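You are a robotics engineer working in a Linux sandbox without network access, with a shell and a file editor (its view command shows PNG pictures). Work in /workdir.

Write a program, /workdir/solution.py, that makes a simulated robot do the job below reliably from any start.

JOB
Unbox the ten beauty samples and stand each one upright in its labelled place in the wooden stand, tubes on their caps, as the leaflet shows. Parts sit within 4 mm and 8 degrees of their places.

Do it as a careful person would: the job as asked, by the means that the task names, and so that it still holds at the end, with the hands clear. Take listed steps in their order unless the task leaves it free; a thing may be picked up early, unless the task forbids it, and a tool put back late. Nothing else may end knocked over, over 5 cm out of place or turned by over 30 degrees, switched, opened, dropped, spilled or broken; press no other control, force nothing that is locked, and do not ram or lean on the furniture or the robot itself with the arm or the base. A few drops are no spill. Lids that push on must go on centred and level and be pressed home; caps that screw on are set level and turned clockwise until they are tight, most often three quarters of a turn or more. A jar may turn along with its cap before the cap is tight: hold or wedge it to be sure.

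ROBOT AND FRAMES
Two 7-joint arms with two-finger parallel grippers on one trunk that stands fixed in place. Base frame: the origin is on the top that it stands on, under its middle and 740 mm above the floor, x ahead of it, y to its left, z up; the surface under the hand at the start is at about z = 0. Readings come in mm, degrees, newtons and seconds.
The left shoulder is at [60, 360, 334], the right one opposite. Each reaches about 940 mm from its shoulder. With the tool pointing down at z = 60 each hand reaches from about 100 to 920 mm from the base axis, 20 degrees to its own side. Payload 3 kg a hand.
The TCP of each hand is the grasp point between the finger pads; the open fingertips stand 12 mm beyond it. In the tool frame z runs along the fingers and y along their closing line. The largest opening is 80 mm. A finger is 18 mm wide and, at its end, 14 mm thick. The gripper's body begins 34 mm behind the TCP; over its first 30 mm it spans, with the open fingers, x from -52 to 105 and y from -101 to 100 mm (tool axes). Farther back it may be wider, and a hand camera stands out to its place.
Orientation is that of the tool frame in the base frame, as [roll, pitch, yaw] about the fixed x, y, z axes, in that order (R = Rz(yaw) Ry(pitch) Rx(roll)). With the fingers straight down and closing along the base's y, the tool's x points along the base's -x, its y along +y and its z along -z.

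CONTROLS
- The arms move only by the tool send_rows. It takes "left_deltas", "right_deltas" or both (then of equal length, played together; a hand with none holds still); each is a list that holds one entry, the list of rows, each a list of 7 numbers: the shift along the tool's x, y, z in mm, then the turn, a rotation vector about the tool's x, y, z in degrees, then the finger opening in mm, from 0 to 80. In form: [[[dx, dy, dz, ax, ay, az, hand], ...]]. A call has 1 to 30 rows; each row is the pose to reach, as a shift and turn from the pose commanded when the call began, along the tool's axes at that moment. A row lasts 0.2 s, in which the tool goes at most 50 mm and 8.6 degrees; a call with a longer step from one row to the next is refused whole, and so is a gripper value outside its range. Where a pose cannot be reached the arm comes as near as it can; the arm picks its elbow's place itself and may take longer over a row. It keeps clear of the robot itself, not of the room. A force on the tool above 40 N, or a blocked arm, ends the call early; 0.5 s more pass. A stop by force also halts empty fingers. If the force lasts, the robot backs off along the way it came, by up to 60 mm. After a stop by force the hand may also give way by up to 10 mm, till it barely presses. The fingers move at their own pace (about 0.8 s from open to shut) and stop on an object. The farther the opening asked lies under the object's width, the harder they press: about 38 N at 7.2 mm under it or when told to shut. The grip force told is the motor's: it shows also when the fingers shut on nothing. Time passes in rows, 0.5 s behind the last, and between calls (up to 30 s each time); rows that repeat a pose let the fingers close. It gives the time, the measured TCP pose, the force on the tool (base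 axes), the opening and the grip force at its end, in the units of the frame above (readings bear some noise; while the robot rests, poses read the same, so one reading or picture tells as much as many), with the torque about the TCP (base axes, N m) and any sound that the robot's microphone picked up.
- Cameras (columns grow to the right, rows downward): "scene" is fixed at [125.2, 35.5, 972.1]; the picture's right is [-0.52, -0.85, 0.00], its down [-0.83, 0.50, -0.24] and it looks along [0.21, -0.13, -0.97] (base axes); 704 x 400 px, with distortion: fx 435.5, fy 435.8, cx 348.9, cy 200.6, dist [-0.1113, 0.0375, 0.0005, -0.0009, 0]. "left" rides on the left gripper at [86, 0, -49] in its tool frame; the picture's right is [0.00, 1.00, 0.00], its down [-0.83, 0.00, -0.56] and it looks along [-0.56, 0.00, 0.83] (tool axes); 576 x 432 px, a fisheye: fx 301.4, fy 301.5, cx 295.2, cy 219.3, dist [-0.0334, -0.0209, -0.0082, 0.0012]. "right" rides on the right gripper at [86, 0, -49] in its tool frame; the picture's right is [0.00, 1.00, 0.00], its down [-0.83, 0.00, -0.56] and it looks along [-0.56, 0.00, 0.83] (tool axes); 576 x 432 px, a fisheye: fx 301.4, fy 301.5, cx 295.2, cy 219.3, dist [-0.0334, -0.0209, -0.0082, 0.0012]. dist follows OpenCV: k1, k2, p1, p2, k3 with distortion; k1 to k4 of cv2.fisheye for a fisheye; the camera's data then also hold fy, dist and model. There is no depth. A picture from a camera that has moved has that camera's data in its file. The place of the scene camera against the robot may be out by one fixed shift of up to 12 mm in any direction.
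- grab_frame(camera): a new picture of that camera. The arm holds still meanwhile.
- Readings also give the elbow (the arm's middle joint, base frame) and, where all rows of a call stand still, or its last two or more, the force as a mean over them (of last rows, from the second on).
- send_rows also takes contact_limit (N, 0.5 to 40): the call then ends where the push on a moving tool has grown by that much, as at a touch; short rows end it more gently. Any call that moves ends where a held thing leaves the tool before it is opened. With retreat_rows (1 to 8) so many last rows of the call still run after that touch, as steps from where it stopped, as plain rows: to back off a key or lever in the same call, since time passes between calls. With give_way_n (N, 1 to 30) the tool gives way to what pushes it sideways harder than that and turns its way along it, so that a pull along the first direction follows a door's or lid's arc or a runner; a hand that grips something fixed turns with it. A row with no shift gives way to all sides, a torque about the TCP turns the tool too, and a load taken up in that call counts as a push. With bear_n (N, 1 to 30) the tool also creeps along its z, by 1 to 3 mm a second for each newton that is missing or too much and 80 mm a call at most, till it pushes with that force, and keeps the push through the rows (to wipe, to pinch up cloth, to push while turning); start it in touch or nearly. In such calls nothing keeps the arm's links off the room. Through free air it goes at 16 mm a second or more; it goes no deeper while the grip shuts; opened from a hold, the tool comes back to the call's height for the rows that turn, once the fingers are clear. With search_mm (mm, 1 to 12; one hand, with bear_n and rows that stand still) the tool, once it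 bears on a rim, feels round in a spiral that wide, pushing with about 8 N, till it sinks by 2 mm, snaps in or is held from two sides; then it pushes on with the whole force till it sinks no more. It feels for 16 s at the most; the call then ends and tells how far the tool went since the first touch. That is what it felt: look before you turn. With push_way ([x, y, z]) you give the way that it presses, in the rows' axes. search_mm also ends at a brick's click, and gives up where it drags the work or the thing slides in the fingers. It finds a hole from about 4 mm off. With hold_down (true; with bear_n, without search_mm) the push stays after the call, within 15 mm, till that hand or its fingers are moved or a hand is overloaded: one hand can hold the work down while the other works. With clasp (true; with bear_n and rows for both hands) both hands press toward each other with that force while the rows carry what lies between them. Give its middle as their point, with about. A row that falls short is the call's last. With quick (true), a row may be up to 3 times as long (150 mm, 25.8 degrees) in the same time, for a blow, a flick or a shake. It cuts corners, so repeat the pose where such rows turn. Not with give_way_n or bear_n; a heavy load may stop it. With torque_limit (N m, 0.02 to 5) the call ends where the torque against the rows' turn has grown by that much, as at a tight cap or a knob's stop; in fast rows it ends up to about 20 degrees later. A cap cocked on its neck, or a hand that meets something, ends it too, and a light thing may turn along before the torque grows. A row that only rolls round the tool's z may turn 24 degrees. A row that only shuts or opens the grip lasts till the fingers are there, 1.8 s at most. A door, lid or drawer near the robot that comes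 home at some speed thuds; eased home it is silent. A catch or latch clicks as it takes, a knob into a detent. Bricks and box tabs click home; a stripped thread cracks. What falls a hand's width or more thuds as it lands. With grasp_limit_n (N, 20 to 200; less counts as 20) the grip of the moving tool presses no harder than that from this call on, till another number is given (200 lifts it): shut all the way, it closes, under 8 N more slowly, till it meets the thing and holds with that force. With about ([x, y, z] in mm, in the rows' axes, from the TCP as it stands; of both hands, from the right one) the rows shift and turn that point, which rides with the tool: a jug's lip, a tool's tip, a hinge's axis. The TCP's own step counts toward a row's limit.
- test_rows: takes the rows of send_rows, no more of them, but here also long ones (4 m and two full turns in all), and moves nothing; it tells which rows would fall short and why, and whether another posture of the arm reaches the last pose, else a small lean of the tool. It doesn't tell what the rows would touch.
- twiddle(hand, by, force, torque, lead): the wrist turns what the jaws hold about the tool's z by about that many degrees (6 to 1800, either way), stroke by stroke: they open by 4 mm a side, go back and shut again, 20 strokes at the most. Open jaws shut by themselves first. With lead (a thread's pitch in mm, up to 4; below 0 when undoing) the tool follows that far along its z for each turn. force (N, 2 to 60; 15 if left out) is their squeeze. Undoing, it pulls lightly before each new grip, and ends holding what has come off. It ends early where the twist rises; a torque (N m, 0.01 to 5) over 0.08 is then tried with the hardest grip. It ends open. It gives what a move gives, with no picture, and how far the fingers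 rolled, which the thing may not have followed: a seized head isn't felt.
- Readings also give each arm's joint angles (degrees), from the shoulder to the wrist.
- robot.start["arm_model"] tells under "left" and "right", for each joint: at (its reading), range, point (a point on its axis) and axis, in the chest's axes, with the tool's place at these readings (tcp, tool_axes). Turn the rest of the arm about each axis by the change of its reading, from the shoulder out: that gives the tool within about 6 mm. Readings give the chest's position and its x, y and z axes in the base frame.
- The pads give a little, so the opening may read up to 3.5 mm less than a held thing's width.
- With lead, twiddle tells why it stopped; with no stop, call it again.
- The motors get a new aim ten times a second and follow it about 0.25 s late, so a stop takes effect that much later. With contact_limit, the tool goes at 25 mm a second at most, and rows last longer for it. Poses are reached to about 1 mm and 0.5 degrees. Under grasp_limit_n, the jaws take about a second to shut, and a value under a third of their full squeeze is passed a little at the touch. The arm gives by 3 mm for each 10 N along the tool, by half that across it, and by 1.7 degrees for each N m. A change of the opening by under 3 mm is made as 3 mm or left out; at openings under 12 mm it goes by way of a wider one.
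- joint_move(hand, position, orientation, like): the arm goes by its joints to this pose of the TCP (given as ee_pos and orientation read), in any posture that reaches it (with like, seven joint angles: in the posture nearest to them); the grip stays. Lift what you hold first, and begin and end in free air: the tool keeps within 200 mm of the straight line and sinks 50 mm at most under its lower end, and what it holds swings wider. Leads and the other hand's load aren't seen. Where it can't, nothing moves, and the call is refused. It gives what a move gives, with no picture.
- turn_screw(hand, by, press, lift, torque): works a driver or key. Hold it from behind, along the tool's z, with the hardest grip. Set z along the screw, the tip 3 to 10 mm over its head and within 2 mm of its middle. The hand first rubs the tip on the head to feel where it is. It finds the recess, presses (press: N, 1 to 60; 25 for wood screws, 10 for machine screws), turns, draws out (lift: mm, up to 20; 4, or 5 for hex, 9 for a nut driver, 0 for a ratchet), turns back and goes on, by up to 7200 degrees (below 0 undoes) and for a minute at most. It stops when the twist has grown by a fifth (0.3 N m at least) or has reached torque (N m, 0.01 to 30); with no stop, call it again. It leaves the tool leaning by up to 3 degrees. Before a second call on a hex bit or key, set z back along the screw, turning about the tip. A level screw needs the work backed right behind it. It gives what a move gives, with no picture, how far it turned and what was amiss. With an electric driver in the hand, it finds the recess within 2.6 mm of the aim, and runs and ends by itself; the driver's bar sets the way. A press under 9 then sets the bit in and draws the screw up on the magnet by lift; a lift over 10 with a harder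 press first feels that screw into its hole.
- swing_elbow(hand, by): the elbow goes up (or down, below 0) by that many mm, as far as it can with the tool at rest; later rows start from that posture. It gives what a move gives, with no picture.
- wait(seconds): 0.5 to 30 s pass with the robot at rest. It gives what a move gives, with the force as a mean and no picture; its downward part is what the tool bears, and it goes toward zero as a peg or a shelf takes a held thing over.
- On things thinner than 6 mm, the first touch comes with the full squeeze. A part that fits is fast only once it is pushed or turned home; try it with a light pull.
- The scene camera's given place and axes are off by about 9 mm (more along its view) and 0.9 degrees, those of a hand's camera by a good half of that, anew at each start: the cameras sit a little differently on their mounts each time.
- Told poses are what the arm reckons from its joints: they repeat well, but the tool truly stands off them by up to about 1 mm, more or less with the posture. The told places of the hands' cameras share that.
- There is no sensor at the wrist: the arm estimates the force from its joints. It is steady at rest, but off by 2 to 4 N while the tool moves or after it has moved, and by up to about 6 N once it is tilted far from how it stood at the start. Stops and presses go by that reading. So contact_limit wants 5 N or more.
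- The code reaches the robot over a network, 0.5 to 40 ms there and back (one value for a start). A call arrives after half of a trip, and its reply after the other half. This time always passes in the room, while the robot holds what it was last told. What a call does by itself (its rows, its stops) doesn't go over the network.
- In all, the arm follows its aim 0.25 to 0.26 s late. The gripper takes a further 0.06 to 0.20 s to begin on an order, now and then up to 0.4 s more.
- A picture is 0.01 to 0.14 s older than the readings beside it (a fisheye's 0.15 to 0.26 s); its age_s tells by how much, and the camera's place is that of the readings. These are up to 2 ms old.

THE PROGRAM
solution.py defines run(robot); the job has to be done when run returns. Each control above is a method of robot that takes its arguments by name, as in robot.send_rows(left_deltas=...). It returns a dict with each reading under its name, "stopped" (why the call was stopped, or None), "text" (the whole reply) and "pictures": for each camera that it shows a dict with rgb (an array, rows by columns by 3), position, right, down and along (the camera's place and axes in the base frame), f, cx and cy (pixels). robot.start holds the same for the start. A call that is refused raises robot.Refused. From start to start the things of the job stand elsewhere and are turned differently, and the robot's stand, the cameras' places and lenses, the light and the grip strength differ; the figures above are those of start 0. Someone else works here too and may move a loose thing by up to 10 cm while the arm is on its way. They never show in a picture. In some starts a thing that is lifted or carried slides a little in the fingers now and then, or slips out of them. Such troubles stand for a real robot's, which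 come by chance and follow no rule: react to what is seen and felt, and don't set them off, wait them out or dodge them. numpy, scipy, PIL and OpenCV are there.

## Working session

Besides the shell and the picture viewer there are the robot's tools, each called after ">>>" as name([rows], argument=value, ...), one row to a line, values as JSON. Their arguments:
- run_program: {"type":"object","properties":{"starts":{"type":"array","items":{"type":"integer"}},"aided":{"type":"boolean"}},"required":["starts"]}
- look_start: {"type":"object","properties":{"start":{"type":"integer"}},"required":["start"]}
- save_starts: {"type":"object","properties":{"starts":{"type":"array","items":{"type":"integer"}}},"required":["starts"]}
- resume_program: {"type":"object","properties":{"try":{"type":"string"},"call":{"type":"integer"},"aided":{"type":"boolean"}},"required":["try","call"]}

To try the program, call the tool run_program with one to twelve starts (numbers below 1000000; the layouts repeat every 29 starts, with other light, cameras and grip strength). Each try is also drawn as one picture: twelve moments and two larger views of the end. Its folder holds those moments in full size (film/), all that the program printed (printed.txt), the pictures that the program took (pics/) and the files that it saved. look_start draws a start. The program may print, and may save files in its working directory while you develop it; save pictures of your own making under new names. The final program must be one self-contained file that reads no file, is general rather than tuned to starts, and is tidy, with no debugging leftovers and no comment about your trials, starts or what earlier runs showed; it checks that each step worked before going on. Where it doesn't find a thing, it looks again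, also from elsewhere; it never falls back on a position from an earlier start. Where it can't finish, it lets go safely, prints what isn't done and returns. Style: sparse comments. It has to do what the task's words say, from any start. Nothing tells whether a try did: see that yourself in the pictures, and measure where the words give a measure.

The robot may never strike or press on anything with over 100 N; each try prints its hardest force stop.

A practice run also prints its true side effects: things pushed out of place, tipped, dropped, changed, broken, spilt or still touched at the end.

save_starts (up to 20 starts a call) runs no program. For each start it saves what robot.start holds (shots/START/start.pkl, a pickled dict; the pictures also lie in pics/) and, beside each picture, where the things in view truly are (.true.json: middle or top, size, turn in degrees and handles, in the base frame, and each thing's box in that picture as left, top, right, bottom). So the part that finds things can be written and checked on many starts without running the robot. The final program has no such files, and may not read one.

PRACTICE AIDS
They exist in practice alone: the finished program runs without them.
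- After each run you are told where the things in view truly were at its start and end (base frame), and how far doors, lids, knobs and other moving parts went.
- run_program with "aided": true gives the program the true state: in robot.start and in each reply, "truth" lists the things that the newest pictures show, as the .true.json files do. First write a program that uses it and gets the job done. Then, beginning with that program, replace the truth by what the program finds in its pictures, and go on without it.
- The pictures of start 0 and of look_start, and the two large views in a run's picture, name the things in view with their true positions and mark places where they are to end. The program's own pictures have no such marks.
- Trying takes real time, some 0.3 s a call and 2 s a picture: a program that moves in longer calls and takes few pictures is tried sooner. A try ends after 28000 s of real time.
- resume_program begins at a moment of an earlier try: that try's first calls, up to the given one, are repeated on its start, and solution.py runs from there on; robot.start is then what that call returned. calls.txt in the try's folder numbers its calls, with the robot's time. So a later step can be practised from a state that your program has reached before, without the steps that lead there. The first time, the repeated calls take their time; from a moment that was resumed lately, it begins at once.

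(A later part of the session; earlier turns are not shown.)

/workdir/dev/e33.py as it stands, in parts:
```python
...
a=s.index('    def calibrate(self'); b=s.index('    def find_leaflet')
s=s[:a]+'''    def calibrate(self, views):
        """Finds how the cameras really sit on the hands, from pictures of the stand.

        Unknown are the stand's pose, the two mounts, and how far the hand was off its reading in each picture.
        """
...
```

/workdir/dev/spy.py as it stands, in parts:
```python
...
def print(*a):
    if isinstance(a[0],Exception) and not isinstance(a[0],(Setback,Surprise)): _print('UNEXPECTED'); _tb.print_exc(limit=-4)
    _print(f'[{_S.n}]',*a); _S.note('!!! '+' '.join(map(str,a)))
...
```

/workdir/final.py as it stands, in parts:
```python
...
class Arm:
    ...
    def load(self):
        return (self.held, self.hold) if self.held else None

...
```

View /workdir/v/a.png

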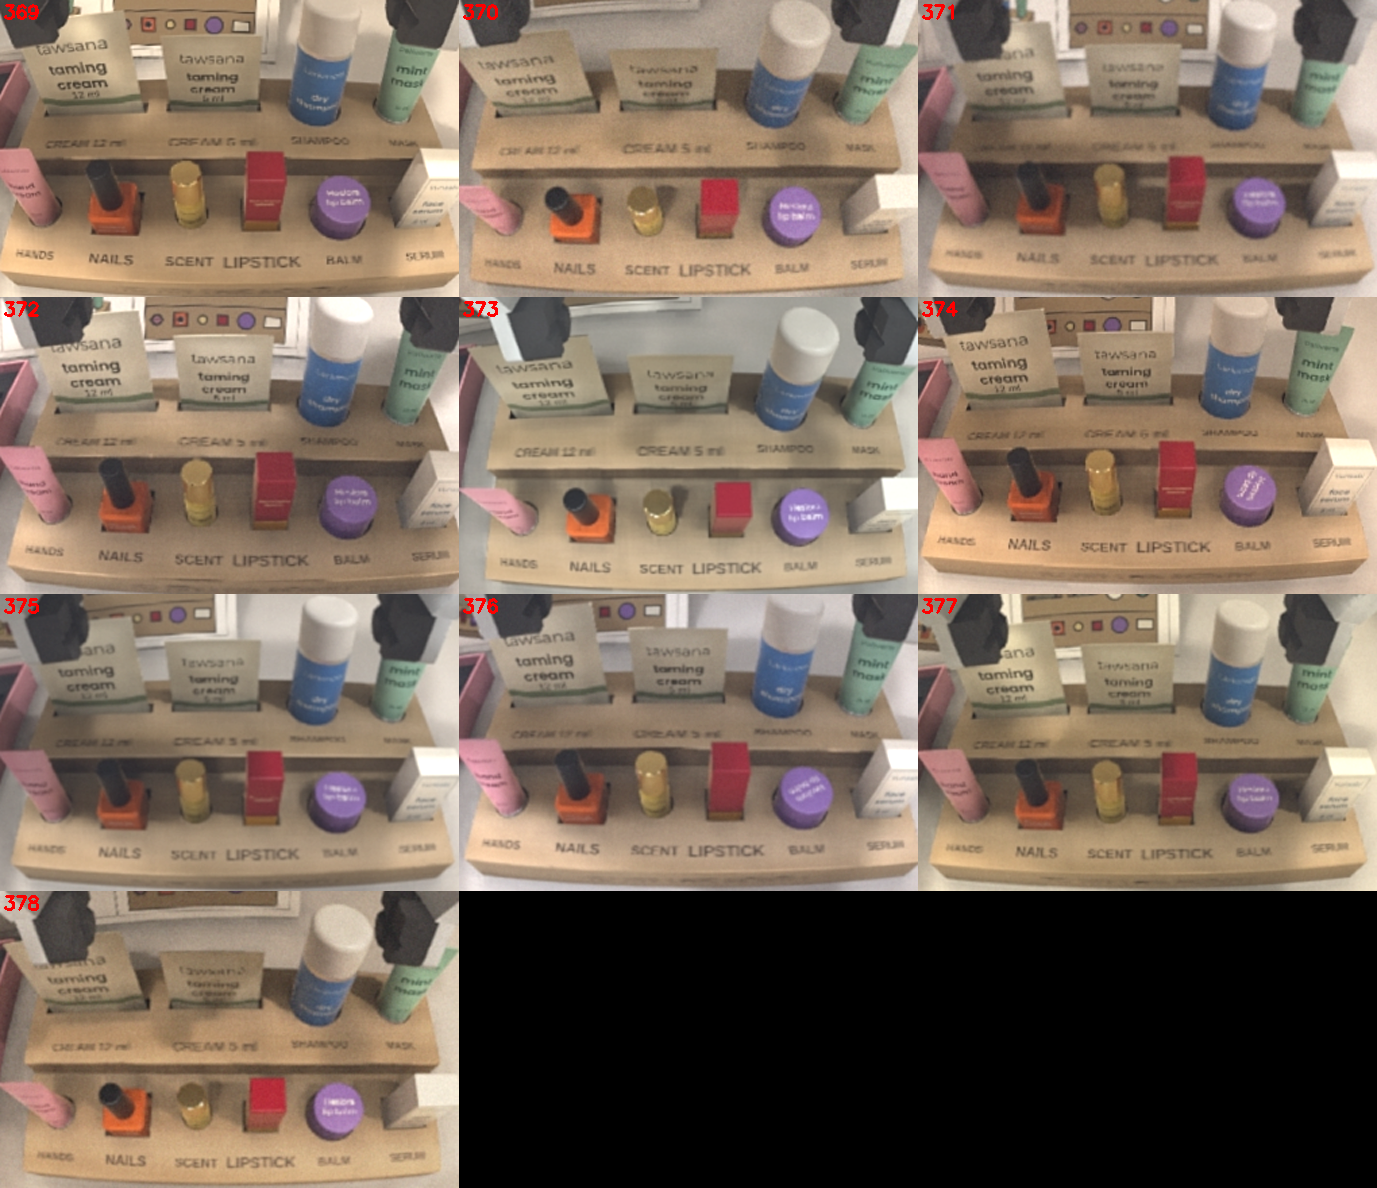

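```bash
cd /workdir && ls runs/049_start376/pics | grep png | head -20; ls runs/049_start376/film; ls v | head -60; sed -n 1128,1390p solution.py
```

```text
000_left.png
000_right.png
000_scene.png
006_right.png
009_left.png
013_right.png
019_left.png
023_left.png
026_left.png
030_left.png
040_right.png
043_right.png
047_right.png
052_right.png
056_right.png
065_left.png
069_left.png
072_left.png
076_left.png
085_right.png
00_0s.png
01_27s.png
02_51s.png
03_117s.png
04_148s.png
05_187s.png
06_233s.png
07_291s.png
08_363s.png
09_504s.png
10_628s.png
11_738s.png
a.pkl
a.png
a.txt
b.pkl
b.png
b.txt
c0.txt
c1.txt
cal1.pkl
col.pkl
col2.pkl
ink.pkl
m.png
m1.png
m1.txt
m2.txt
mount_010_start2.pkl
mount_011_start15.pkl
mount_011_start28.pkl
mount_012_start15.pkl
mount_012_start20.pkl
mount_012_start27.pkl
mount_012_start28.pkl
o1.txt
o2.txt
pv_036_start313.pkl
pv_036_start314.pkl
t1.png
    def placings(self, sample, options):
        """Of options (cost, arm, grasp), yields (cost, put) for those that can stand the sample in its place."""
        seat = self.stand.pose @ sample.seat
        room, posture = self.reaches(sample, seat, RELEASE_PLAY)
        options = [(cost + drop / 4, (arm, grasp, drop)) for cost, arm, grasp in options
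                   for drop in ((0,) if sample.thin else (0, 4, 8, 11))]
        seen = set()
        for cost, (arm, grasp, drop) in by_cost(options, lambda arm, grasp, drop: room(grasp, drop),
                                                lambda arm, grasp, drop: posture(arm, grasp)[0]):
            if (arm, grasp) not in seen:
                seen.add((arm, grasp))
                yield cost, Put(Reach(arm, grasp, *posture(arm, grasp)[1:]), seat, drop)

    def top_grasps(self, sample, arms):
        pitches = (0, -10, 10) if sample.thin else range(-72, 73, 12)
        return [(min(abs(pitch) / 8, 6) + (height - sample.heights[0]) / 4, arm, Grasp(way, pitch, height))
                for arm in arms for way in sample.ways for height in sample.heights for pitch in pitches
                if (abs(pitch) < 40 or way % 30 == 0) and palm_clears(sample, Grasp(way, pitch, height))]

    def takings(self, sample, options):
        """Of options (cost, arm, grasp), yields (cost, reach) for those that can take the sample where it is."""
        room, posture = self.reaches(sample, sample.pose, TAKE_PLAY)
        options = [(cost, (arm, grasp)) for cost, arm, grasp in options]
        seen = set()
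        for cost, (arm, grasp) in by_cost(options, lambda _, grasp: room(grasp), lambda *option: posture(*option)[0]):
            if (arm, grasp[:3]) not in seen:
                seen.add((arm, grasp[:3]))
                yield cost, Reach(arm, grasp, *posture(arm, grasp)[1:])

    def plan_direct(self, sample):
        """The reach for a standing sample with which the same hand can put it in its place."""
        best, choice = np.inf, None
        for count, (cost, put) in enumerate(self.placings(sample, self.top_grasps(sample, self.arms))):
            if cost + 1 > best or (count > 40 and choice):
                break
            options = [(extra, put.reach.arm, turned(put.reach.grasp, -turn)) for extra, turn in self.turns(sample)]
            extra, take = next(self.takings(sample, options), (np.inf, None))
            if cost + extra < best:
                best, choice = cost + extra, take
        return choice

    def lying_grasps(self, sample):
        """Grasps from above for a sample that is not upright; the best leave its top end to the other hand."""
        heights = [(abs(height - sample.foot_hold) / 4, height) for height in (11, 15, 26, 34)
                   if height < np.clip(0.4 * sample.length, 12, sample.hulls[0].corners[:, Z].max())]
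        heights += [(REGRASP_COST + abs(height - sample.length / 2) / 5, height)
                    for height in np.arange(sample.length - 12, heights[-1][1] + 4, -8)]
        options = []
        for way, pitch in itertools.product(range(0, 360, 10 if sample.symmetry == 10 else 90), range(-180, 180, 10)):
            lean = 180 - tilt_of(sample.pose @ hold_of(Grasp(way, pitch, 0)))
            cost = lean / 10 + min(abs(abs(pitch) - 90), 180 - abs(pitch)) / 8 + 6 * (pitch > 0)
            grasps = [(cost + extra + 40 / (FINGERTIP - back), Grasp(way, pitch, height, back))
                      for extra, height in heights for back in (0, 3, 5, 6, 7, 8, 9, 10, 11) if lean < 45]
            options += [(cost, arm, grasp) for cost, grasp in grasps if palm_clears(sample, grasp) for arm in self.arms]
        return options

    def meeting(self, sample, giver, given, taken):
        """(cost, meeting) for passing the sample from one hand to the other in the air."""
        taker, obstacles = self.other(giver), self.obstacles(sample)
        holds = {giver: hold_of(given), taker: hold_of(taken)}
        options = []
        for x, y, slope, bearing, roll in MEETINGS:
            turn = rot(Z, taker.side * 90 + bearing) @ rot(Y, 90 - slope) @ rot(Z, roll - given.way)
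            at = pose((x, y, 300), turn)
            cost = sum(((180 - tilt_of(at @ hold)) / 70) ** 2 for hold in holds.values())
            options.append((cost + abs(x - 420) / 160 + abs(y) / 140 + abs(bearing) / 100 + abs(roll) / 100, (at, {})))

        def posture_of(arm):
            def stage(at, postures):
                tool = at @ holds[arm]
                found = arm.follow([tool, backed(tool, STANDOFF)])
                postures[arm] = found and found[1]
                return found[0] if found else np.inf
            return stage

        def room(_, postures):
            gaps = [self.gap_between(giver, postures[giver][0], postures[taker][0], hands=False)]
            for arm in (giver, taker):
                for joints in postures[arm]:
                    gaps += [clearance(*arm.balls(joints, 80), obstacles), self.gap_of_links(arm, joints, obstacles)]
            return crowding(min(gaps) / 5)

        for cost, (_, postures) in by_cost(options, posture_of(giver), posture_of(taker), room):
            return cost, Meeting(postures[giver][0], postures[taker][1], taken)
        return np.inf, None

    def plan_handover(self, sample, givings):
        """(reach, meeting): the best of the givings (cost, reach) after which the other hand can finish."""
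        options = []
        for arm in self.arms:
            takes = [(cost, take) for cost, take in givings if take.arm is not arm][:10]
            puts = itertools.islice(self.placings(sample, self.top_grasps(sample, [arm])), 40 * bool(takes))
            for (put_cost, put), (take_cost, take), (extra, turn) in itertools.product(puts, takes, self.turns(sample)):
                options.append((put_cost + take_cost + extra, (take, turned(put.reach.grasp, -turn))))

        def hands(take, taken):
            given = hold_of(take.grasp)
            giving = hand_solids(given, opening_for(sample, take.grasp, TAKE_PLAY))
            taking = hand_balls(hold_of(taken), opening_for(sample, taken, meeting_play(sample, given)))
            return crowding(clearance(*taking, giving, 12) / 1.5)

        best, choice = np.inf, (None, None)
        for count, (cost, (take, taken)) in enumerate(by_cost(options, hands)):
            if cost + 5 > best or count > (3 if best < np.inf else 15):
                break
            extra, meeting = self.meeting(sample, take.arm, take.grasp, taken)
            if cost + extra < best:
                best, choice = cost + extra, (take, meeting)
        return choice

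    def plan_take(self, sample):
        """A reach that leads on to the sample's place, or else any that frees the sample."""
        tilt = tilt_of(sample.pose)
        if tilt < 60 and (reach := self.plan_direct(sample)):
            return reach
        options = self.top_grasps(sample, self.arms) if tilt < 40 else self.lying_grasps(sample)
        takings = list(itertools.islice(self.takings(sample, options), 24))
        reaches = [reach for _, reach in takings]
        direct = (reach for reach in reaches if self.plan_put(sample, reach.arm, reach.grasp))
        return self.plan_handover(sample, takings)[0] or next(itertools.chain(direct, reaches), None)

    def shifts(self, sample, obstacles):
        """(cost, bearing, shift) for the ways in which a lying sample can slide; the best leave room to grip it."""
        skin, middle = carry(sample.pose, sample.skin), sample.middle(sample.pose)
        beside = [(at, hull) for at, hull in obstacles if carry(at, hull.corners)[:, Z].max() > skin[:, Z].min() + 6]
        heading = bearing_of(sample.pose[:3, Z])
        opening = min(np.ptp(skin @ rot(Z, heading)[:, Y]) + 12, 80)
        hands = [hand_balls(pose(spot + 8 * UP, rot(Z, heading + turn) @ rot(Y, lean) @ DOWN), opening)
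                 for spot in carry(sample.pose, np.outer((10, sample.length / 2, sample.length - 10), UP))
                 for turn, lean in grid((0, 180), (0, -20, 20))]
        bearings = [base + turn for base in (heading, bearing_of(self.stand.pose[:3, X])) for turn in range(0, 360, 30)]
        keel = carry(sample.pose, np.outer(np.arange(6, sample.length - 5, 3), UP))
        keel[:, Z] = (keel[:, Z] + skin[:, Z].min()) / 2
        for bearing in bearings:
            cost = np.inf
            for distance in (200, 150, 100, 75, 55, 35, 22):
                shift = rot(Z, bearing) @ (distance, 0, 0)
                gaps = [clearance(skin + share * shift, 0, beside, 25) for share in np.linspace(0, 1, 9)]
                track = np.vstack([keel + share * shift for share in np.linspace(0, 1, 25)])
                if min(gaps) > min(gaps[0], 2) - 3 and clearance(track, 0, beside) > clearance(keel, 0, beside, 6) - 2:
                    room = max(clearance(points + shift, radii, obstacles, 8) for points, radii in hands)
                    far = abs(distance - 55) / 12 + size(middle + shift - BETWEEN_ARMS) / 60
                    cost = min(cost + 4, min(crowding(room), 50) + (25 - gaps[-1]) / 2 + far)
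                    yield cost, bearing, shift

    def plan_shove(self, sample):
        """A way to bring a sample that the fingers cannot get round into the open, with their shut tips.

        They push it, or else press on it and draw it along; on the foam that may take the box along too.
        """
        skin, obstacles = carry(sample.pose, sample.skin), self.obstacles(sample)
        on_foam = clearance(skin, 0, self.box.solids()[:1]) < 2.5

        def room(tool):
            return crowding(clearance(*hand_balls(tool, 0), obstacles, 10) - 1.5) / 3

        @cache
        def touches(bearing):
            found = presses(sample) if bearing is None else pushes(sample, bearing)
            return [(total, tool) for cost, tool in found if (total := cost + room(tool)) < np.inf]

        options, shifts = [], list(self.shifts(sample, obstacles))
        for (cost, bearing, shift), pressing in itertools.product(shifts, (False, True)):
            cost += sample.failures[shove_kind(sample, pressing)] * self.random.uniform(8, 20)
            cost += size(shift) * (pressing and on_foam)
            options += [(cost + extra, (tool, shift, pressing, []))
                        for extra, tool in touches(None if pressing else bearing)]

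        def room_after(share):
            return lambda tool, shift, *_: room(pose(share * shift) @ tool) / 2

        def posture(tool, shift, pressing, found):
            grasp = grasp_of(inverse(sample.pose) @ tool)
            for arm in self.arms:
                cost, *postures = self.column(arm, tool, skin[:, Z].min(), obstacles)
                cost += self.column(arm, pose(shift) @ tool, skin[:, Z].min(), obstacles)[0]
                cost += 10 * sample.failures[sector(arm, grasp)]
                found.append((cost, Shove(Reach(arm, grasp, *postures), tool, shift, pressing)))
            found.sort(key=lambda pair: pair[0])
            return found[0][0] / 2

        for _, (*_, found) in by_cost(options, *map(room_after, (1, 0.5, 0.25, 0.75)), posture):
            return found[0][1]
        raise Setback(f'no way to get at the {sample.name}')

    def plan_put(self, sample, arm, grasp):
        options = [(cost, arm, turned(grasp, turn)) for cost, turn in self.turns(sample)]
        for _, put in self.placings(sample, options):
            return put._replace(at=put.at @ spun(Z, put.reach.grasp.way - grasp.way))

    def plan_meeting(self, arm):
        return self.plan_handover(arm.held, [(0, Reach(arm, grasp_of(arm.hold), None, None))])[1]

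    def plan_rest(self, arm):
        """A way to set the held sample down, on the foam if there is room, or else on the table."""
        sample, grasp, neighbours = arm.held, grasp_of(arm.hold), self.neighbours()
        around = neighbours + self.stand.solids() + self.box.solids() + self.room[1:]
        areas = (carry(self.box.pose, FOAM_SPOTS), neighbours), (self.free_spots, around)
        spots = [(clearance(spot[None] + 20 * UP, 0, solids, 120), spot) for area, solids in areas for spot in area]
        spots = [(size(spot - BETWEEN_ARMS) / 100 - gap / 30, spot) for gap, spot in spots if gap > 65]
        rests = [(tilt_of(rest) / 30 + drop / 2, raised(rest @ spun(Z, turn), drop))
                 for rest in sample.rests[int(sample.thin):] for _, turn in self.turns(sample) for drop in (0, 7, 14)]
        hanging = pose(turn=DOWN) @ inverse(arm.hold)
        rests.append((25, raised(hanging, max(FINGERTIP + 3, -carry(hanging, sample.corners)[:, Z].min()))))
        options, restless = [], 3 * sample.failures['rest']
        for cost, rest in rests:
            lean, rest = 180 - tilt_of(rest @ arm.hold), pose(sample.middle(rest) * (-1, -1, 0)) @ rest
            cost += lean / 10
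            options += [(cost + extra + self.random.uniform(0, restless), (pose(spot, rot(Z, angle)) @ rest, []))
                        for extra, spot in spots for angle in range(0, 360, 45) if lean < 95]

        def reach(at, found):
            if self.reaches(sample, at, TAKE_PLAY)[0](grasp) == np.inf:
                return np.inf
            cost, *postures = self.column(arm, at @ arm.hold, 0, self.obstacles())
            found.append(Reach(arm, grasp, *postures))
            return cost / 10 + max(0, cost - 20)

        for _, (at, found) in by_cost(options, reach):
            return Put(found[0], at, 0)
        raise Setback(f'no place to set the {sample.name} down')

    def lookouts(self, points, distance, bearings, dip, arms, other_stays=False):
        """Yields the best few (arm, its posture, the other's) for seeing the points from one of the (cost, bearing)."""
        obstacles, target = self.obstacles(), np.mean(points, 0)
        options = []
        for arm, (cost, bearing), steeper, farther in itertools.product(arms, bearings, (0, -15, 15), (0, 60, 120)):
            turn = rot(Z, bearing) @ rot(Y, dip + steeper - CAMERA_DIP) @ DOWN
            sight = rot(Z, bearing) @ rot(Y, dip + steeper) @ (distance + farther, 0, 0)
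            cost += abs(steeper) / 10 + farther / 15 + 5 * bool(arm.held)
            options.append((cost, (arm, pose(target - sight - turn @ CAMERA_PLACE, turn), [])))

        def blocked(arm, tool, _):
            blockers = self.neighbours() + self.other(arm).solids() * other_stays
            return 10 * hidden(carry(tool, [CAMERA_PLACE])[0], points, blockers).mean()

        def posture(arm, tool, found):
            best = arm.follow([tool])
            if not best:
                return np.inf
            joints, other = best[1][0], self.other(arm)
            gap = min(clearance(*arm.balls(joints, 80, arm.load()), obstacles),
                      self.gap_of_links(arm, joints, obstacles))
            asides = [other.joints] + self.parked[other] * (not other_stays)
            asides = [aside for aside in asides if self.gap_between(arm, joints, aside) > 50]
            found += [joints] + asides[:1]
            return best[0] if gap > 30 and asides else np.inf

        for _, (arm, _, postures) in itertools.islice(by_cost(options, blocked, posture), 5):
            yield arm, *postures

    def side_lookouts(self, holder):
        """Lookouts of the other hand across the plane in which the held sample can slide and swing."""
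        sample = holder.held
        closing = bearing_of(holder.tool[:, Y])
        bearings = [(abs(abs(swerve) - 30) / 10, closing + side + swerve)
                    for side in (0, 180) for swerve in range(-60, 61, 15)]
        return self.lookouts(carry(sample.pose, sample.skin[::20]), 260, bearings, 35, [self.other(holder)], True)


# ---------------------------------------------------------------- getting about

def hops(arm, start, goal):
```

```bash
cd /workdir && sed -n 1454,1920p solution.py
```

```text
# ---------------------------------------------------------------- finding and following the things

# How far a pose may be off: along x, y, z in mm, and round them in degrees.
SETTLED, SHIFTED, TUMBLED = (2, 2, 0.7, 1, 1, 2.5), (8, 8, 0.7, 1, 1, 12), (6, 6, 5, 8, 8, 12)
SEATED = (1.5, 1.5, 1, 2, 2, 4)
HOLDER_SETTLED, HOLDER_SOUGHT = (1.5, 1.5, 0.7, 0.1, 0.1, 0.4), (12, 12, 5, 0.5, 0.5, 4)
HOLDER_FOUND = (5, 5, 0.7, 0.05, 0.05, 1)
MOUNTED, POSED = (4, 4, 6, 0.6, 0.6, 0.6), (0.5, 0.5, 0.5, 0.1, 0.1, 0.1)
HELD, OFFERED, SLID = (1.5, 0.5, 2.5, 1, 2, 1.5), (2, 1, 2, 1, 2.5, 1), (5, 0.7, 6, 1, 8, 1.5)
TOURS = [((380, -330), (380, 330), (380, -80), (380, 100)),
         ((260, -480), (260, 480), (230, -200), (230, 200), (430, -210), (430, 210))]
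CELL = 5
TABLE = np.stack(np.meshgrid(np.arange(40.0, 700, CELL), np.arange(-750.0, 751, CELL), 0, indexing='ij'), -1)[:, :, 0]


def at_rest(sample, at, level):
    """The nearest pose in which the sample simply rests on a surface at that level."""
    ups = np.vstack([sample.twins(rest)[:, Z, :3] for rest in sample.rests]) @ at[:3, :3].T
    lean = np.cross(ups[ups[:, Z].argmax()], UP)
    middle = pose(sample.middle(at))
    at = middle @ pose(turn=Rotation.from_rotvec(unit(lean) * np.arcsin(size(lean))).as_matrix()) @ inverse(middle) @ at
    return raised(at, level - carry(at, sample.corners)[:, Z].min())


def believed(match, edges=0.6):
    return match.seen >= 15 and match.edges > edges and match.colour > 0.14


def sure(sample, match, edges):
    return believed(match, edges + 0.3 * match.spill * (sample.colour != 'white'))


def belied(match):
    return match.seen >= 50 and match.edges < 0.5 and match.colour < 0.25


def merit(match):
    return (match.edges + 0.5 * match.colour * (1 - match.spill)) * match.seen / (match.seen + 10)


def edge_on(view, sample):
    """Whether a sachet shows too little of itself to be measured."""
    return sample.thin and abs(unit(sample.middle(sample.pose) - view.camera[:3, 3]) @ sample.pose[:3, X]) < 0.25


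def apart(thing, first, second):
    return size(carry(first, thing.corners) - carry(second, thing.corners)).max(-1).min()


def distinct(thing, poses, count):
    found = []
    for at in poses:
        if len(found) < count and all(apart(thing, thing.twins(at), other) > thing.girth / 12 for other in found):
            found.append(at)
    return found


def evidence(views, colour, points, blockers):
    """0 to 1: how well the pictures show that colour at the points."""
    total, count = 0, 0.5
    for view in views:
        pixels = view.project(carry(inverse(view.camera), points))
        seen = view.shows(pixels)
        seen[seen] = ~hidden(view.camera[:3, 3], points[seen], view.blockers + blockers)
        share = view.share(colour) * (1 - view.share('wood') * (colour != 'wood'))
        total, count = total + seen * share[view.index(pixels)], count + seen
    return np.float32(total / count)


def footprint(corners):
    """A filter for maps of the table that answers to a patch of this shape."""
    half = int(abs(corners[:, :2]).max() / CELL) + 4
    inner = np.zeros((2 * half + 1,) * 2, np.float32)
    cv2.fillConvexPoly(inner, cv2.convexHull(np.int32(corners[:, 1::-1] / CELL + half + 0.5)), 1)
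    around = cv2.dilate(inner, np.ones((7, 7))) - inner
    return inner / inner.sum() - 0.8 * around / around.sum()


class Watcher(Mover):
    def __init__(self, robot):
        super().__init__(robot)
        self.surveys = 0
        self.calibrated = self.surveyed = self.just_surveyed = False

    def snap(self, arm, opening=None):
        arm.set_fingers(arm.asked if arm.held or opening is None else opening)
        self.check_grip(arm)
        picture = self.robot.grab_frame(camera=arm.name)['pictures'][arm.name]
        loads = solids_of(each.held for each in self.arms if each.held)
        body, *_, finger, other_finger = arm.solids()
        return View(arm, picture, [body, finger, other_finger] + self.other(arm).solids() + loads)

    def tie(self, view):
        """Makes up for the arm's own error by way of the stand, if the picture shows that well."""
        match = self.fit(self.stand, [view], self.stand.pose, (2, 2, 2, 0.2, 0.2, 0.3))
        if match.seen > 150 and believed(match, 0.7):
            view.tool = self.stand.pose @ inverse(match.pose) @ view.tool
        return view

    def look(self, target, distance, bearing, dip=65, arms=None):
        bearings = [(abs(swerve) / 10, bearing + swerve) for swerve in range(-90, 91, 15)]
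        at_stand = self.surveyed and size(target - self.stand.pose[:3, 3]) < 200
        for arm, *postures in self.lookouts(np.array([target], float), distance, bearings, dip, arms or self.arms):
            with suppress(Setback):
                self.arrange(arm, *postures)
                view = self.snap(arm, 80)
                return self.tie(view) if at_stand else view
        raise Setback('no place to look from')

    def side_views(self, holder):
        """The other hand's picture of the held sample, if it can take one."""
        views, aside = [], self.other(holder).joints
        for arm, joints, _ in self.side_lookouts(holder):
            with suppress(Setback):
                self.travel(arm, joints)
                views.append(self.tie(self.snap(arm, 80)))
                break
        self.travel(self.other(holder), aside)
        self.check_grip(holder)
        return views

    def overview(self, tour):
        return [self.look((x, y, 0), 380, 0, 70, [self.arms[int(y > 0)]]) for x, y in tour]

    def around(self, place, distance):
        return [self.look(place, distance, bearing) for bearing in (35, -35)]

    def scenery(self, but):
        things = [self.stand, self.box] + self.samples
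        return solids_of(thing for thing in things if thing is not but and not self.holding(thing))

    def read_print(self, sample, views):
        """Tells top from foot by the print where the shape does not; tells whether the pose had to be flipped."""
        if not sample.reversible:
            return False
        points, normal = sample.heading()
        for view, (index, flip) in itertools.product(views, enumerate(sample.flips)):
            frame = inverse(view.camera) @ sample.pose @ flip
            sighting = Sighting(view, sample, lambda _: frame, self.scenery(sample))
            seen, toward = sighting.visible(points, None), inverse(frame)[:3, 3] - points.mean(0)
            if unit(toward) @ normal > 0.3 and size(toward) < 330 and seen.mean() > 0.6:
                detail = np.median(view.fine_detail[view.index(sighting.pixels(points[seen], None))])
                sample.ink[index] += np.clip((detail - 0.012) / 0.008, -1, 1)
        orders = np.arange(4)[:, None] ^ np.arange(4)
        best = np.argmax(sample.ink[orders] @ sample.printed - (0, 1, 1.1, 1.1))
        sample.pose, sample.ink = sample.pose @ sample.flips[best], sample.ink[orders[best]].clip(-3, 3)
        if arm := self.holding(sample):
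            arm.hold = inverse(sample.pose) @ arm.tool
        return best > 0

    def fit(self, thing, views, guess, spread, pivot=None, rounds=4):
        """Moves the guess along and round the pivot's axes till it matches the pictures."""
        pivot = pose(thing.middle(guess)) if pivot is None else pivot
        rest, scenery, squash = inverse(pivot) @ guess, self.scenery(thing), np.eye(4)
        if (arm := self.holding(thing)) and by_edges(thing, arm.hold):
            squash[Y, Y] = (arm.opening + PAD_GIVE) / np.ptp(thing.corners[:, Y])

        def sighting(view):
            toward = inverse(view.camera) @ pivot
            return Sighting(view, thing, lambda steps: toward @ from_step(steps) @ rest @ squash, scenery)

        fit = Fit([sighting(view) for view in views], spread)
        match = fit.fine(fit.rough(np.zeros(6), rounds=rounds)[1] if rounds else np.zeros(6))
        return match._replace(pose=pivot @ from_step(match.steps) @ rest)

    def onto_top(self, points):
        """The points under these on the table, the foam or the stand."""
        points = points * (1, 1, 0)
        for frame, hull in self.stand.solids() + self.box.solids()[:1]:
            over = (abs(carry(inverse(frame), points) - hull.middle) < hull.half)[..., :2].all(-1)
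            points[over, Z] = hull.corners[:, Z].max()
        return points

    def resting_poses(self, thing, views, count):
        """For each way to rest, the poses in which the pictures best show the thing's colour."""
        top, blockers = self.onto_top(TABLE), self.scenery(thing) + self.leaflet.solids() + self.room[1:]
        corners = np.vstack([hull.corners for hull in thing.coloured])
        found = []
        for rest in thing.rests:
            options, points = [], top + carry(rest, corners).mean(0) * UP
            shown = evidence(views, thing.colour, points, blockers)
            if thing.colour == 'white':
                shown = np.where(top[..., Z] > 0, shown, evidence(views, 'bright', points, blockers))
            turn = thing.symmetry if tilt_of(rest) % 180 < 1 else 360
            for angle in np.arange(0, turn, 10) - turn // 20 * 10:
                turned = spun(Z, angle) @ pose(thing.middle(rest) * (-1, -1, 0)) @ rest
                score = cv2.filter2D(shown, -1, footprint(carry(turned, corners)))
                peaks = (score == cv2.dilate(score, np.ones((9, 9)))) & (score > max(0.4 * score.max(), 0.02))
                options += zip(score[peaks], pose(top[peaks]) @ turned)
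            found += distinct(thing, [at for _, at in sorted(options, key=lambda option: -option[0])], count)
        return found

    def leaning_poses(self, sample, views, place):
        """Poses of any attitude near the place that match the sample's colour and creases, best first."""
        cells = place * (1, 1, 0) + grid(range(-100, 101, 5), range(-100, 101, 5), range(5, 110, 5))
        cells = cells[cells[:, Z] > self.onto_top(cells)[:, Z]]
        odds = np.float64(evidence(views, sample.colour, cells, self.scenery(sample))) ** 4 + 1e-9
        inner = np.vstack([hull.skin(sample.girth / 25)[0] for hull in sample.coloured])
        centre = inner.mean(0)
        creases = np.vstack([hull.edges[hull.sharp] for hull in sample.hulls]) - centre
        points, index = spread_along(creases, size(creases[:, 1] - creases[:, 0]).sum() / 25.3)
        ahead, inner = points + unit(creases[index, 1] - creases[index, 0]), 0.85 * (inner - centre)

        def scores(poses, slack):
            total = 0
            for view in views:
                frames = inverse(view.camera) @ poses
                edge, along, inside = (view.project(carry(frames, each)) for each in (points, ahead, inner))
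                colour = (view.share(sample.colour)[view.index(inside)] * view.shows(inside)).mean(-1, dtype=float)
                near = view.nearness(edge, (along - edge)[..., ::-1] * (1, -1), slack).mean(-1)
                total += np.sqrt(colour) * (0.2 + near)
            return total

        places = self.random.choice(cells, 20000, p=odds / odds.sum())
        poses = pose(places, Rotation.random(len(places), self.random).as_matrix())
        poses = poses[np.argsort(-scores(poses, 9))[:200]]
        for scatter in (9, 8, 7, 6, 5, 4, 3, 2):
            steps = self.random.normal(0, scatter, (40, 6)) * self.random.uniform(size=(40, 1))
            trials = poses[:, None] @ from_step(steps)
            poses = trials[np.arange(len(poses)), scores(trials, scatter).argmax(1)]
        return poses[np.argsort(-scores(poses, 3))] @ pose(-centre)

    def search(self, thing, views, guesses, spread):
        return [self.fit(thing, views, guess, spread, rounds=5) for guess in guesses]

    def calibrate(self, views):
        """Finds how the cameras really sit on the hands, from pictures of the stand.

        Unknown are the stand's pose, the two mounts, and how far the hand was off its reading in each picture.
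        """
        def sighting(index, view):
            def frame(steps):
                stand, mount, hand = (from_step(steps[..., 6 * row:6 * row + 6])
                                      for row in (0, 1 + self.arms.index(view.arm), 3 + index))
                return inverse(view.tool @ hand @ view.arm.mount @ mount) @ levelled(self.stand.pose) @ stand

            return Sighting(view, self.stand, frame, self.scenery(self.stand))

        spread = np.concatenate([HOLDER_FOUND, MOUNTED, MOUNTED] + [POSED] * len(views))
        rows, steps, sightings = np.arange(len(spread)) // 6, np.zeros(len(spread)), []
        for arm, sought in zip(self.arms, (rows < 2, rows == 2)):
            own = [sighting(index, view) for index, view in enumerate(views) if view.arm is arm]
            sightings += own
            steps = Fit(own, spread).rough(steps, spread * sought, rounds=6)[1]
            steps, edges, *_ = Fit(sightings, spread).fine(steps, (5, 4, 3, 2.5, 2))
            if edges < 0.78:
                raise Setback(f'the pictures of the {arm.name} camera do not agree')
        for arm, step in zip(self.arms, steps.reshape(-1, 6)[1:]):
            arm.mount = arm.mount @ from_step(step)
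        self.stand.pose, self.calibrated = levelled(self.stand.pose) @ from_step(steps[:6]), True

    def find_leaflet(self, views):
        """Its plane is the one on which the print of all pictures falls together."""
        columns = np.arange(-500, 501, 4)
        sheet = grid([0], columns, range(8, 130, 4))
        middle = (self.stand.pose[:3, 3] + self.box.pose[:3, 3]) / 2
        prints = [np.tanh(8 * (cv2.GaussianBlur(view.light, (0, 0), 1.5) - cv2.GaussianBlur(view.light, (0, 0), 5)))
                  for view in views]

        def plane(x, turn):
            return pose((x, middle[Y], 0), rot(Z, turn) @ rot(Y, LEAFLET_LEAN))

        def agreement(option):
            pixels = [view.project(carry(inverse(view.camera) @ plane(*option), sheet)) for view in views]
            shades = np.array([ink[view.index(at)] * view.shows(at) for ink, view, at in zip(prints, views, pixels)])
            by_column = (shades.sum(0) ** 2 - (shades ** 2).sum(0)).reshape(len(columns), -1).sum(1)
            sums = np.convolve(by_column, np.ones(LEAFLET_WIDTH // 4), 'same')
            return sums.max(), columns[sums.argmax()]

        best = max(grid(middle[X] + np.arange(120, 330, 4), range(-12, 13, 3)), key=agreement)
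        best = max(best + grid(range(-3, 4), range(-2, 3)), key=agreement)
        self.leaflet.pose = plane(*best) @ pose((0, agreement(best)[1], 0))
        self.wall.pose = pose((self.leaflet.pose[X, 3] + 200, 0, 0))

    def expect(self, samples):
        for sample in samples:
            sample.pose = self.stand.pose @ sample.seat if sample.done else self.box.pose @ sample.packed

    def survey(self):
        """Finds the stand, the box, the leaflet and the samples, and calibrates the cameras on the way."""
        resting = [sample for sample in self.samples if not self.holding(sample)]
        for thing in [self.stand, self.box] + resting:
            thing.forget()
        self.unexplored = UNEXPLORED + (FAR_SIDE if self.leaflet.pose is None else [])
        self.surveys += 1
        views = self.overview(TOURS[0] + TOURS[1] * (self.surveys > 1))
        for holder in (self.stand, self.box):
            guesses = self.resting_poses(holder, views, min(6 * self.surveys, 24))
            match = max(self.search(holder, views, guesses, HOLDER_SOUGHT), key=merit, default=None)
            if match is None or match.colour < 0.3 or match.edges < 0.38:
                raise Surprise(f'the {holder.name} is not in sight')
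            holder.pose = levelled(match.pose)
        self.expect(resting)
        if not self.calibrated:
            views += [self.look(self.stand.middle(self.stand.pose), 250, -arm.side * bearing, arms=[arm])
                      for arm in self.arms[::-1] for bearing in (0, 60, 30)]
            self.calibrate(views)
        views += self.around(self.box.middle(self.box.pose), 290)
        for holder in (self.stand, self.box):
            match = self.fit(holder, views, levelled(holder.pose), (6, 6, 0.7, 0.1, 0.1, 1))
            if not believed(match, 0.5):
                raise Surprise(f'the pictures of the {holder.name} do not agree')
            holder.pose = match.pose
        if self.leaflet.pose is None:
            self.find_leaflet(views)
        self.unexplored = []
        self.expect(resting)
        for sample in resting:
            match = self.fit(sample, views, sample.pose, SETTLED)
            sample.pose = match.pose if believed(match, 0.65) else None
        for sample in resting:
            if sample.pose is None:
                sample.done = False
                sample.last_pose = self.identify(sample, views)[0].pose
        bare = cv2.erode(cv2.blur(evidence(views, 'white', TABLE, self.scenery(None)), (5, 5)), np.ones((15, 15)))
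        self.free_spots = TABLE[::8, ::8][(bare > 0.4)[::8, ::8] & (TABLE[::8, ::8, X] > 230)]
        self.surveyed = self.just_surveyed = True

    def plausible(self, sample, match):
        """Whether enough of it is seen, and none of it is sunk into anything but the pockets and the holes."""
        points = carry(match.pose, sample.skin[::3])
        hollows = [solid for each in self.samples for at in (self.box.pose @ each.packed, self.stand.pose @ each.seat)
                   for solid in placed(at, each.hulls)]
        sunk = distances(points, self.supports()) < -8
        sunk |= distances(points, solids_of([self.leaflet, self.wall])) < -25
        return match.seen > 120 and not (sunk & (distances(points, hollows) > 6)).any()

    def identify(self, sample, views, leaning_near=None):
        """Matches of a sample, best first: in its pocket, in its place, where it was or else anywhere in view."""
        matches = [self.fit(sample, views, self.box.pose @ sample.packed, SETTLED)]
        matches += [self.fit(sample, views, self.stand.pose @ sample.seat @ spun(Z, turn), (*SEATED[:5], 15))
                    for turn in range(0, sample.symmetry, 45)]
        askew = self.search(sample, views, [sample.last_pose] * (sample.last_pose is not None), TUMBLED)
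        if not any(sure(sample, match, 0.8) and match.seen > 120 for match in matches + askew):
            guesses = self.resting_poses(sample, views, 5)
            if leaning_near is not None:
                guesses += distinct(sample, self.leaning_poses(sample, views, leaning_near), 12)
            askew += self.search(sample, views, guesses, TUMBLED)
        if askew := [match for match in askew if self.plausible(sample, match)]:
            best = max(askew, key=merit).pose
            level = self.onto_top(sample.middle(best)[None])[0, Z]
            flat = self.fit(sample, views, at_rest(sample, best, level), SETTLED)
            matches += [flat] if self.plausible(sample, flat) else []
        ranked = [(merit(match) + 0.07, match) for match in matches] + [(merit(match), match) for match in askew]
        return [match for _, match in sorted(ranked, key=lambda pair: -pair[0])]

    def clues(self, sample, place):
        """Yields places at which to look closely for a sample: the given one, then any that wider looks suggest."""
        yield place
        for tour in TOURS:
            tried = []
            for match in self.identify(sample, self.reviewed(self.overview(tour))):
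                place = sample.middle(match.pose)
                if believed(match, 0.45) and len(tried) < 3 and all(size(place - other) > 40 for other in tried):
                    tried.append(place)
                    sample.last_pose = match.pose
                    yield place

    def examine(self, sample, place, leads=1):
        """The sample's pose from close pictures of the place or of a spot that they point to, or None."""
        views = self.reviewed(self.around(place, 250))
        match = self.identify(sample, views, place)[0]
        if size(sample.middle(match.pose) - place) > 50 and believed(match, 0.5) and leads:
            sample.last_pose = match.pose
            return self.examine(sample, sample.middle(match.pose), leads - 1)
        if not sure(sample, match, 0.78):
            views += [self.look(place, 250, bearing, 55) for bearing in (85, -85)]
            match = self.identify(sample, views, place)[0]
        found = size(sample.middle(match.pose) - place) < 70 and sure(sample, match, 0.64)
        return (match.pose if found else None), views

    def find(self, sample):
        before = self.box.pose @ sample.packed if sample.last_pose is None else sample.last_pose
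        for place in self.clues(sample, np.minimum(sample.middle(before), (np.inf, np.inf, 70))):
            with suppress(Setback):
                found, views = self.examine(sample, place)
                if found is not None:
                    sample.pose = max(sample.twins(found), key=lambda twin: np.sum(twin[:3, :3] * before[:3, :3]))
                    sample.ink *= 0.5 if apart(sample, sample.pose, before) < 15 else 0
                    self.read_print(sample, views)
                    sample.done = self.seated(sample, sample.pose)
                    return
        raise Setback(f'the {sample.name} is nowhere to be seen')

    def seated(self, sample, at):
        off = inverse(self.stand.pose @ sample.seat) @ at
        at_rim = carry(off, [HOLE_DEPTH * UP])[0] - HOLE_DEPTH * UP
        return size(at_rim[:2]) < 4 and abs(at_rim[Z]) < 4 and tilt_of(off) < 8

    def review(self, view):
        """Makes sure that nothing in the picture has been moved."""
        for holder in () if self.just_surveyed else (self.stand, self.box):
            matches = (self.fit(holder, [view], holder.pose, HOLDER_SETTLED, rounds=rounds) for rounds in (0, 4))
            if all(match.seen > 150 and match.edges < 0.56 for match in matches):
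                self.surveyed = False
                raise Surprise(f'the {holder.name} seems to have been moved')
        for sample in self.samples:
            if sample.pose is not None and not sample.done and not self.holding(sample):
                if belied(self.fit(sample, [view], sample.pose, SETTLED, rounds=0)):
                    sample.forget()
                    raise Surprise(f'the {sample.name} has been moved')

    def reviewed(self, views):
        for view in views:
            self.review(view)
        return views

    def sight(self, arm, sample):
        """Measures the sample just under the hand."""
        view, before = self.snap(arm), sample.pose
        self.review(view)
        if edge_on(view, sample):
            return
        match = self.fit(sample, [view], before, SETTLED)
        if not believed(match, 0.75):
            match = max(match, self.fit(sample, [view], before, SHIFTED, rounds=6), key=merit)
        sample.pose = match.pose
        if not believed(match) or apart(sample, match.pose, before) > 7:
            sample.forget()
            raise Surprise(f'the {sample.name} has been moved')
        if self.read_print(sample, [view]):
            raise Surprise(f'the {sample.name} lies the other way round')

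    def measure_hold(self, arm, view, closely=False):
        """Measures how the sample sits in the fingers, in doubt from two sides; tells how far it has slid."""
        sample, own = arm.held, view.arm is arm
        before, spread = sample.pose, HELD if own else OFFERED
        if edge_on(view, sample) and not closely:
            return 0
        match = self.fit(sample, [view], before, spread, arm.tool)
        doubt = closely or not believed(match, 0.75) or abs(match.steps / spread).max() > 2.5
        more = [] if not doubt else self.side_views(arm) if own else [self.snap(arm)]
        if more:
            guesses = [arm.tool @ pose(slide * UP, rot(Y, swing)) @ inverse(arm.hold)
                       for slide in (0, 10) for swing in (0, -15, 15, -30, 30, -50, 50, -75, 75)]
            guesses += [] if sample.reversible else [before @ pose(2 * sample.coloured[0].middle, rot(X, 180))]
            matches = [self.fit(sample, [view] + more, guess, SLID, arm.tool) for guess in guesses]
            gripped = [each for each in matches if fits_fingers(sample, inverse(each.pose) @ arm.tool, arm.opening)]
            best = max(gripped or matches,
                       key=lambda each: merit(each) - min(apart(sample, each.pose, before) / 200, 0.05))
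            match = self.fit(sample, [view] + more * own, best.pose, spread, arm.tool)
        elif edge_on(view, sample):
            return 0
        if believed(match, 0.55):
            sample.pose, arm.hold = match.pose, inverse(match.pose) @ arm.tool
            if self.read_print(sample, [view] + more):
                raise Surprise(f'the {sample.name} is held the other way round')
        return apart(sample, sample.pose, before)

    def measure_stand(self, view):
        match = self.fit(self.stand, [view], levelled(self.stand.pose), HOLDER_SETTLED)
        if believed(match, 0.7):
            for sample in self.samples:
                if sample.done:
                    sample.pose = match.pose @ inverse(self.stand.pose) @ sample.pose
            self.stand.pose = match.pose

    def inspect(self, sample, views):
        """Checks that a sample stands in its place; if in doubt, it has to be looked for."""
        match = self.fit(sample, views, sample.pose, SEATED)
        shown = believed(match, 0.65) and not all(edge_on(view, sample) for view in views)
        sample.done = shown and self.seated(sample, match.pose) and not self.read_print(sample, views)
        if not sample.done:
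            sample.forget()


# ---------------------------------------------------------------- the job
```

```bash
cd /workdir && cat > dev/t90.py <<'E'
import cv2,numpy as np
ims=[cv2.imread(f'runs/049_start376/pics/{n}.png')[::-1,::-1] for n in ('006_right','009_left','013_right','019_left')]
cv2.imwrite('v/b.png',cv2.resize(np.vstack([np.hstack(ims[:2]),np.hstack(ims[2:])]),None,fx=1.3,fy=1.3,interpolation=cv2.INTER_CUBIC))
E
dev/py dev/t90.py
```

```text
(no output)
```

View /workdir/v/b.png

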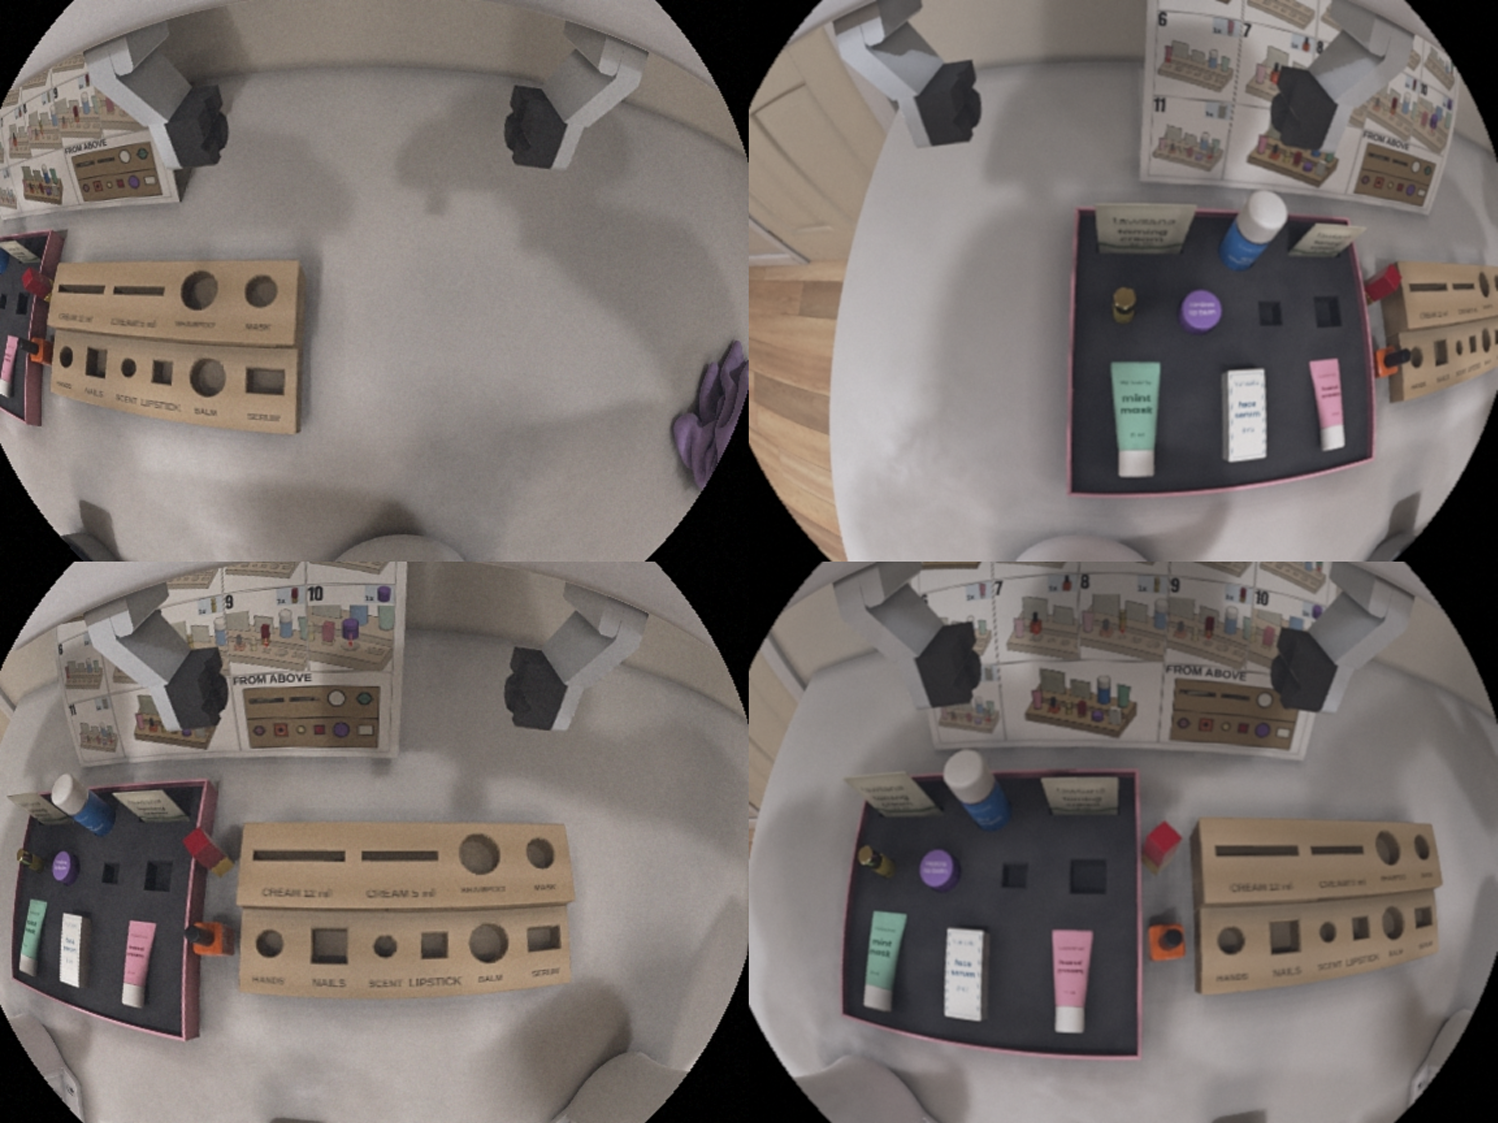

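```bash
cd /workdir && cat > dev/t91.py <<'E'
import cv2,numpy as np,glob,json
best=[]
for f in glob.glob('runs/049_start37[1-8]/pics/*.png'):
    if 'scene' in f: continue
    j=json.load(open(f[:-4]+'.json'))
    p=np.array(j['position']); a=np.array(j['along'])
    if a[0]>0.55 and p[0]>250:
        g=cv2.imread(f,0); best.append((cv2.Laplacian(cv2.GaussianBlur(g,(0,0),1),cv2.CV_32F)[100:330,130:450].std(),f))
best.sort(reverse=True)
print(best[:4])
ims=[cv2.imread(f)[::-1,::-1][40:340,90:490] for _,f in best[:4]]
cv2.imwrite('v/b.png',cv2.resize(np.vstack([np.hstack(ims[:2]),np.hstack(ims[2:])]),None,fx=2,fy=2,interpolation=cv2.INTER_CUBIC))
E
dev/py dev/t91.py
```

```text
[(np.float32(8.050134), 'runs/049_start372/pics/000_right.png'), (np.float32(6.839179), 'runs/049_start374/pics/000_right.png'), (np.float32(6.5771685), 'runs/049_start376/pics/000_right.png'), (np.float32(6.1436496), 'runs/049_start377/pics/000_right.png')]
```

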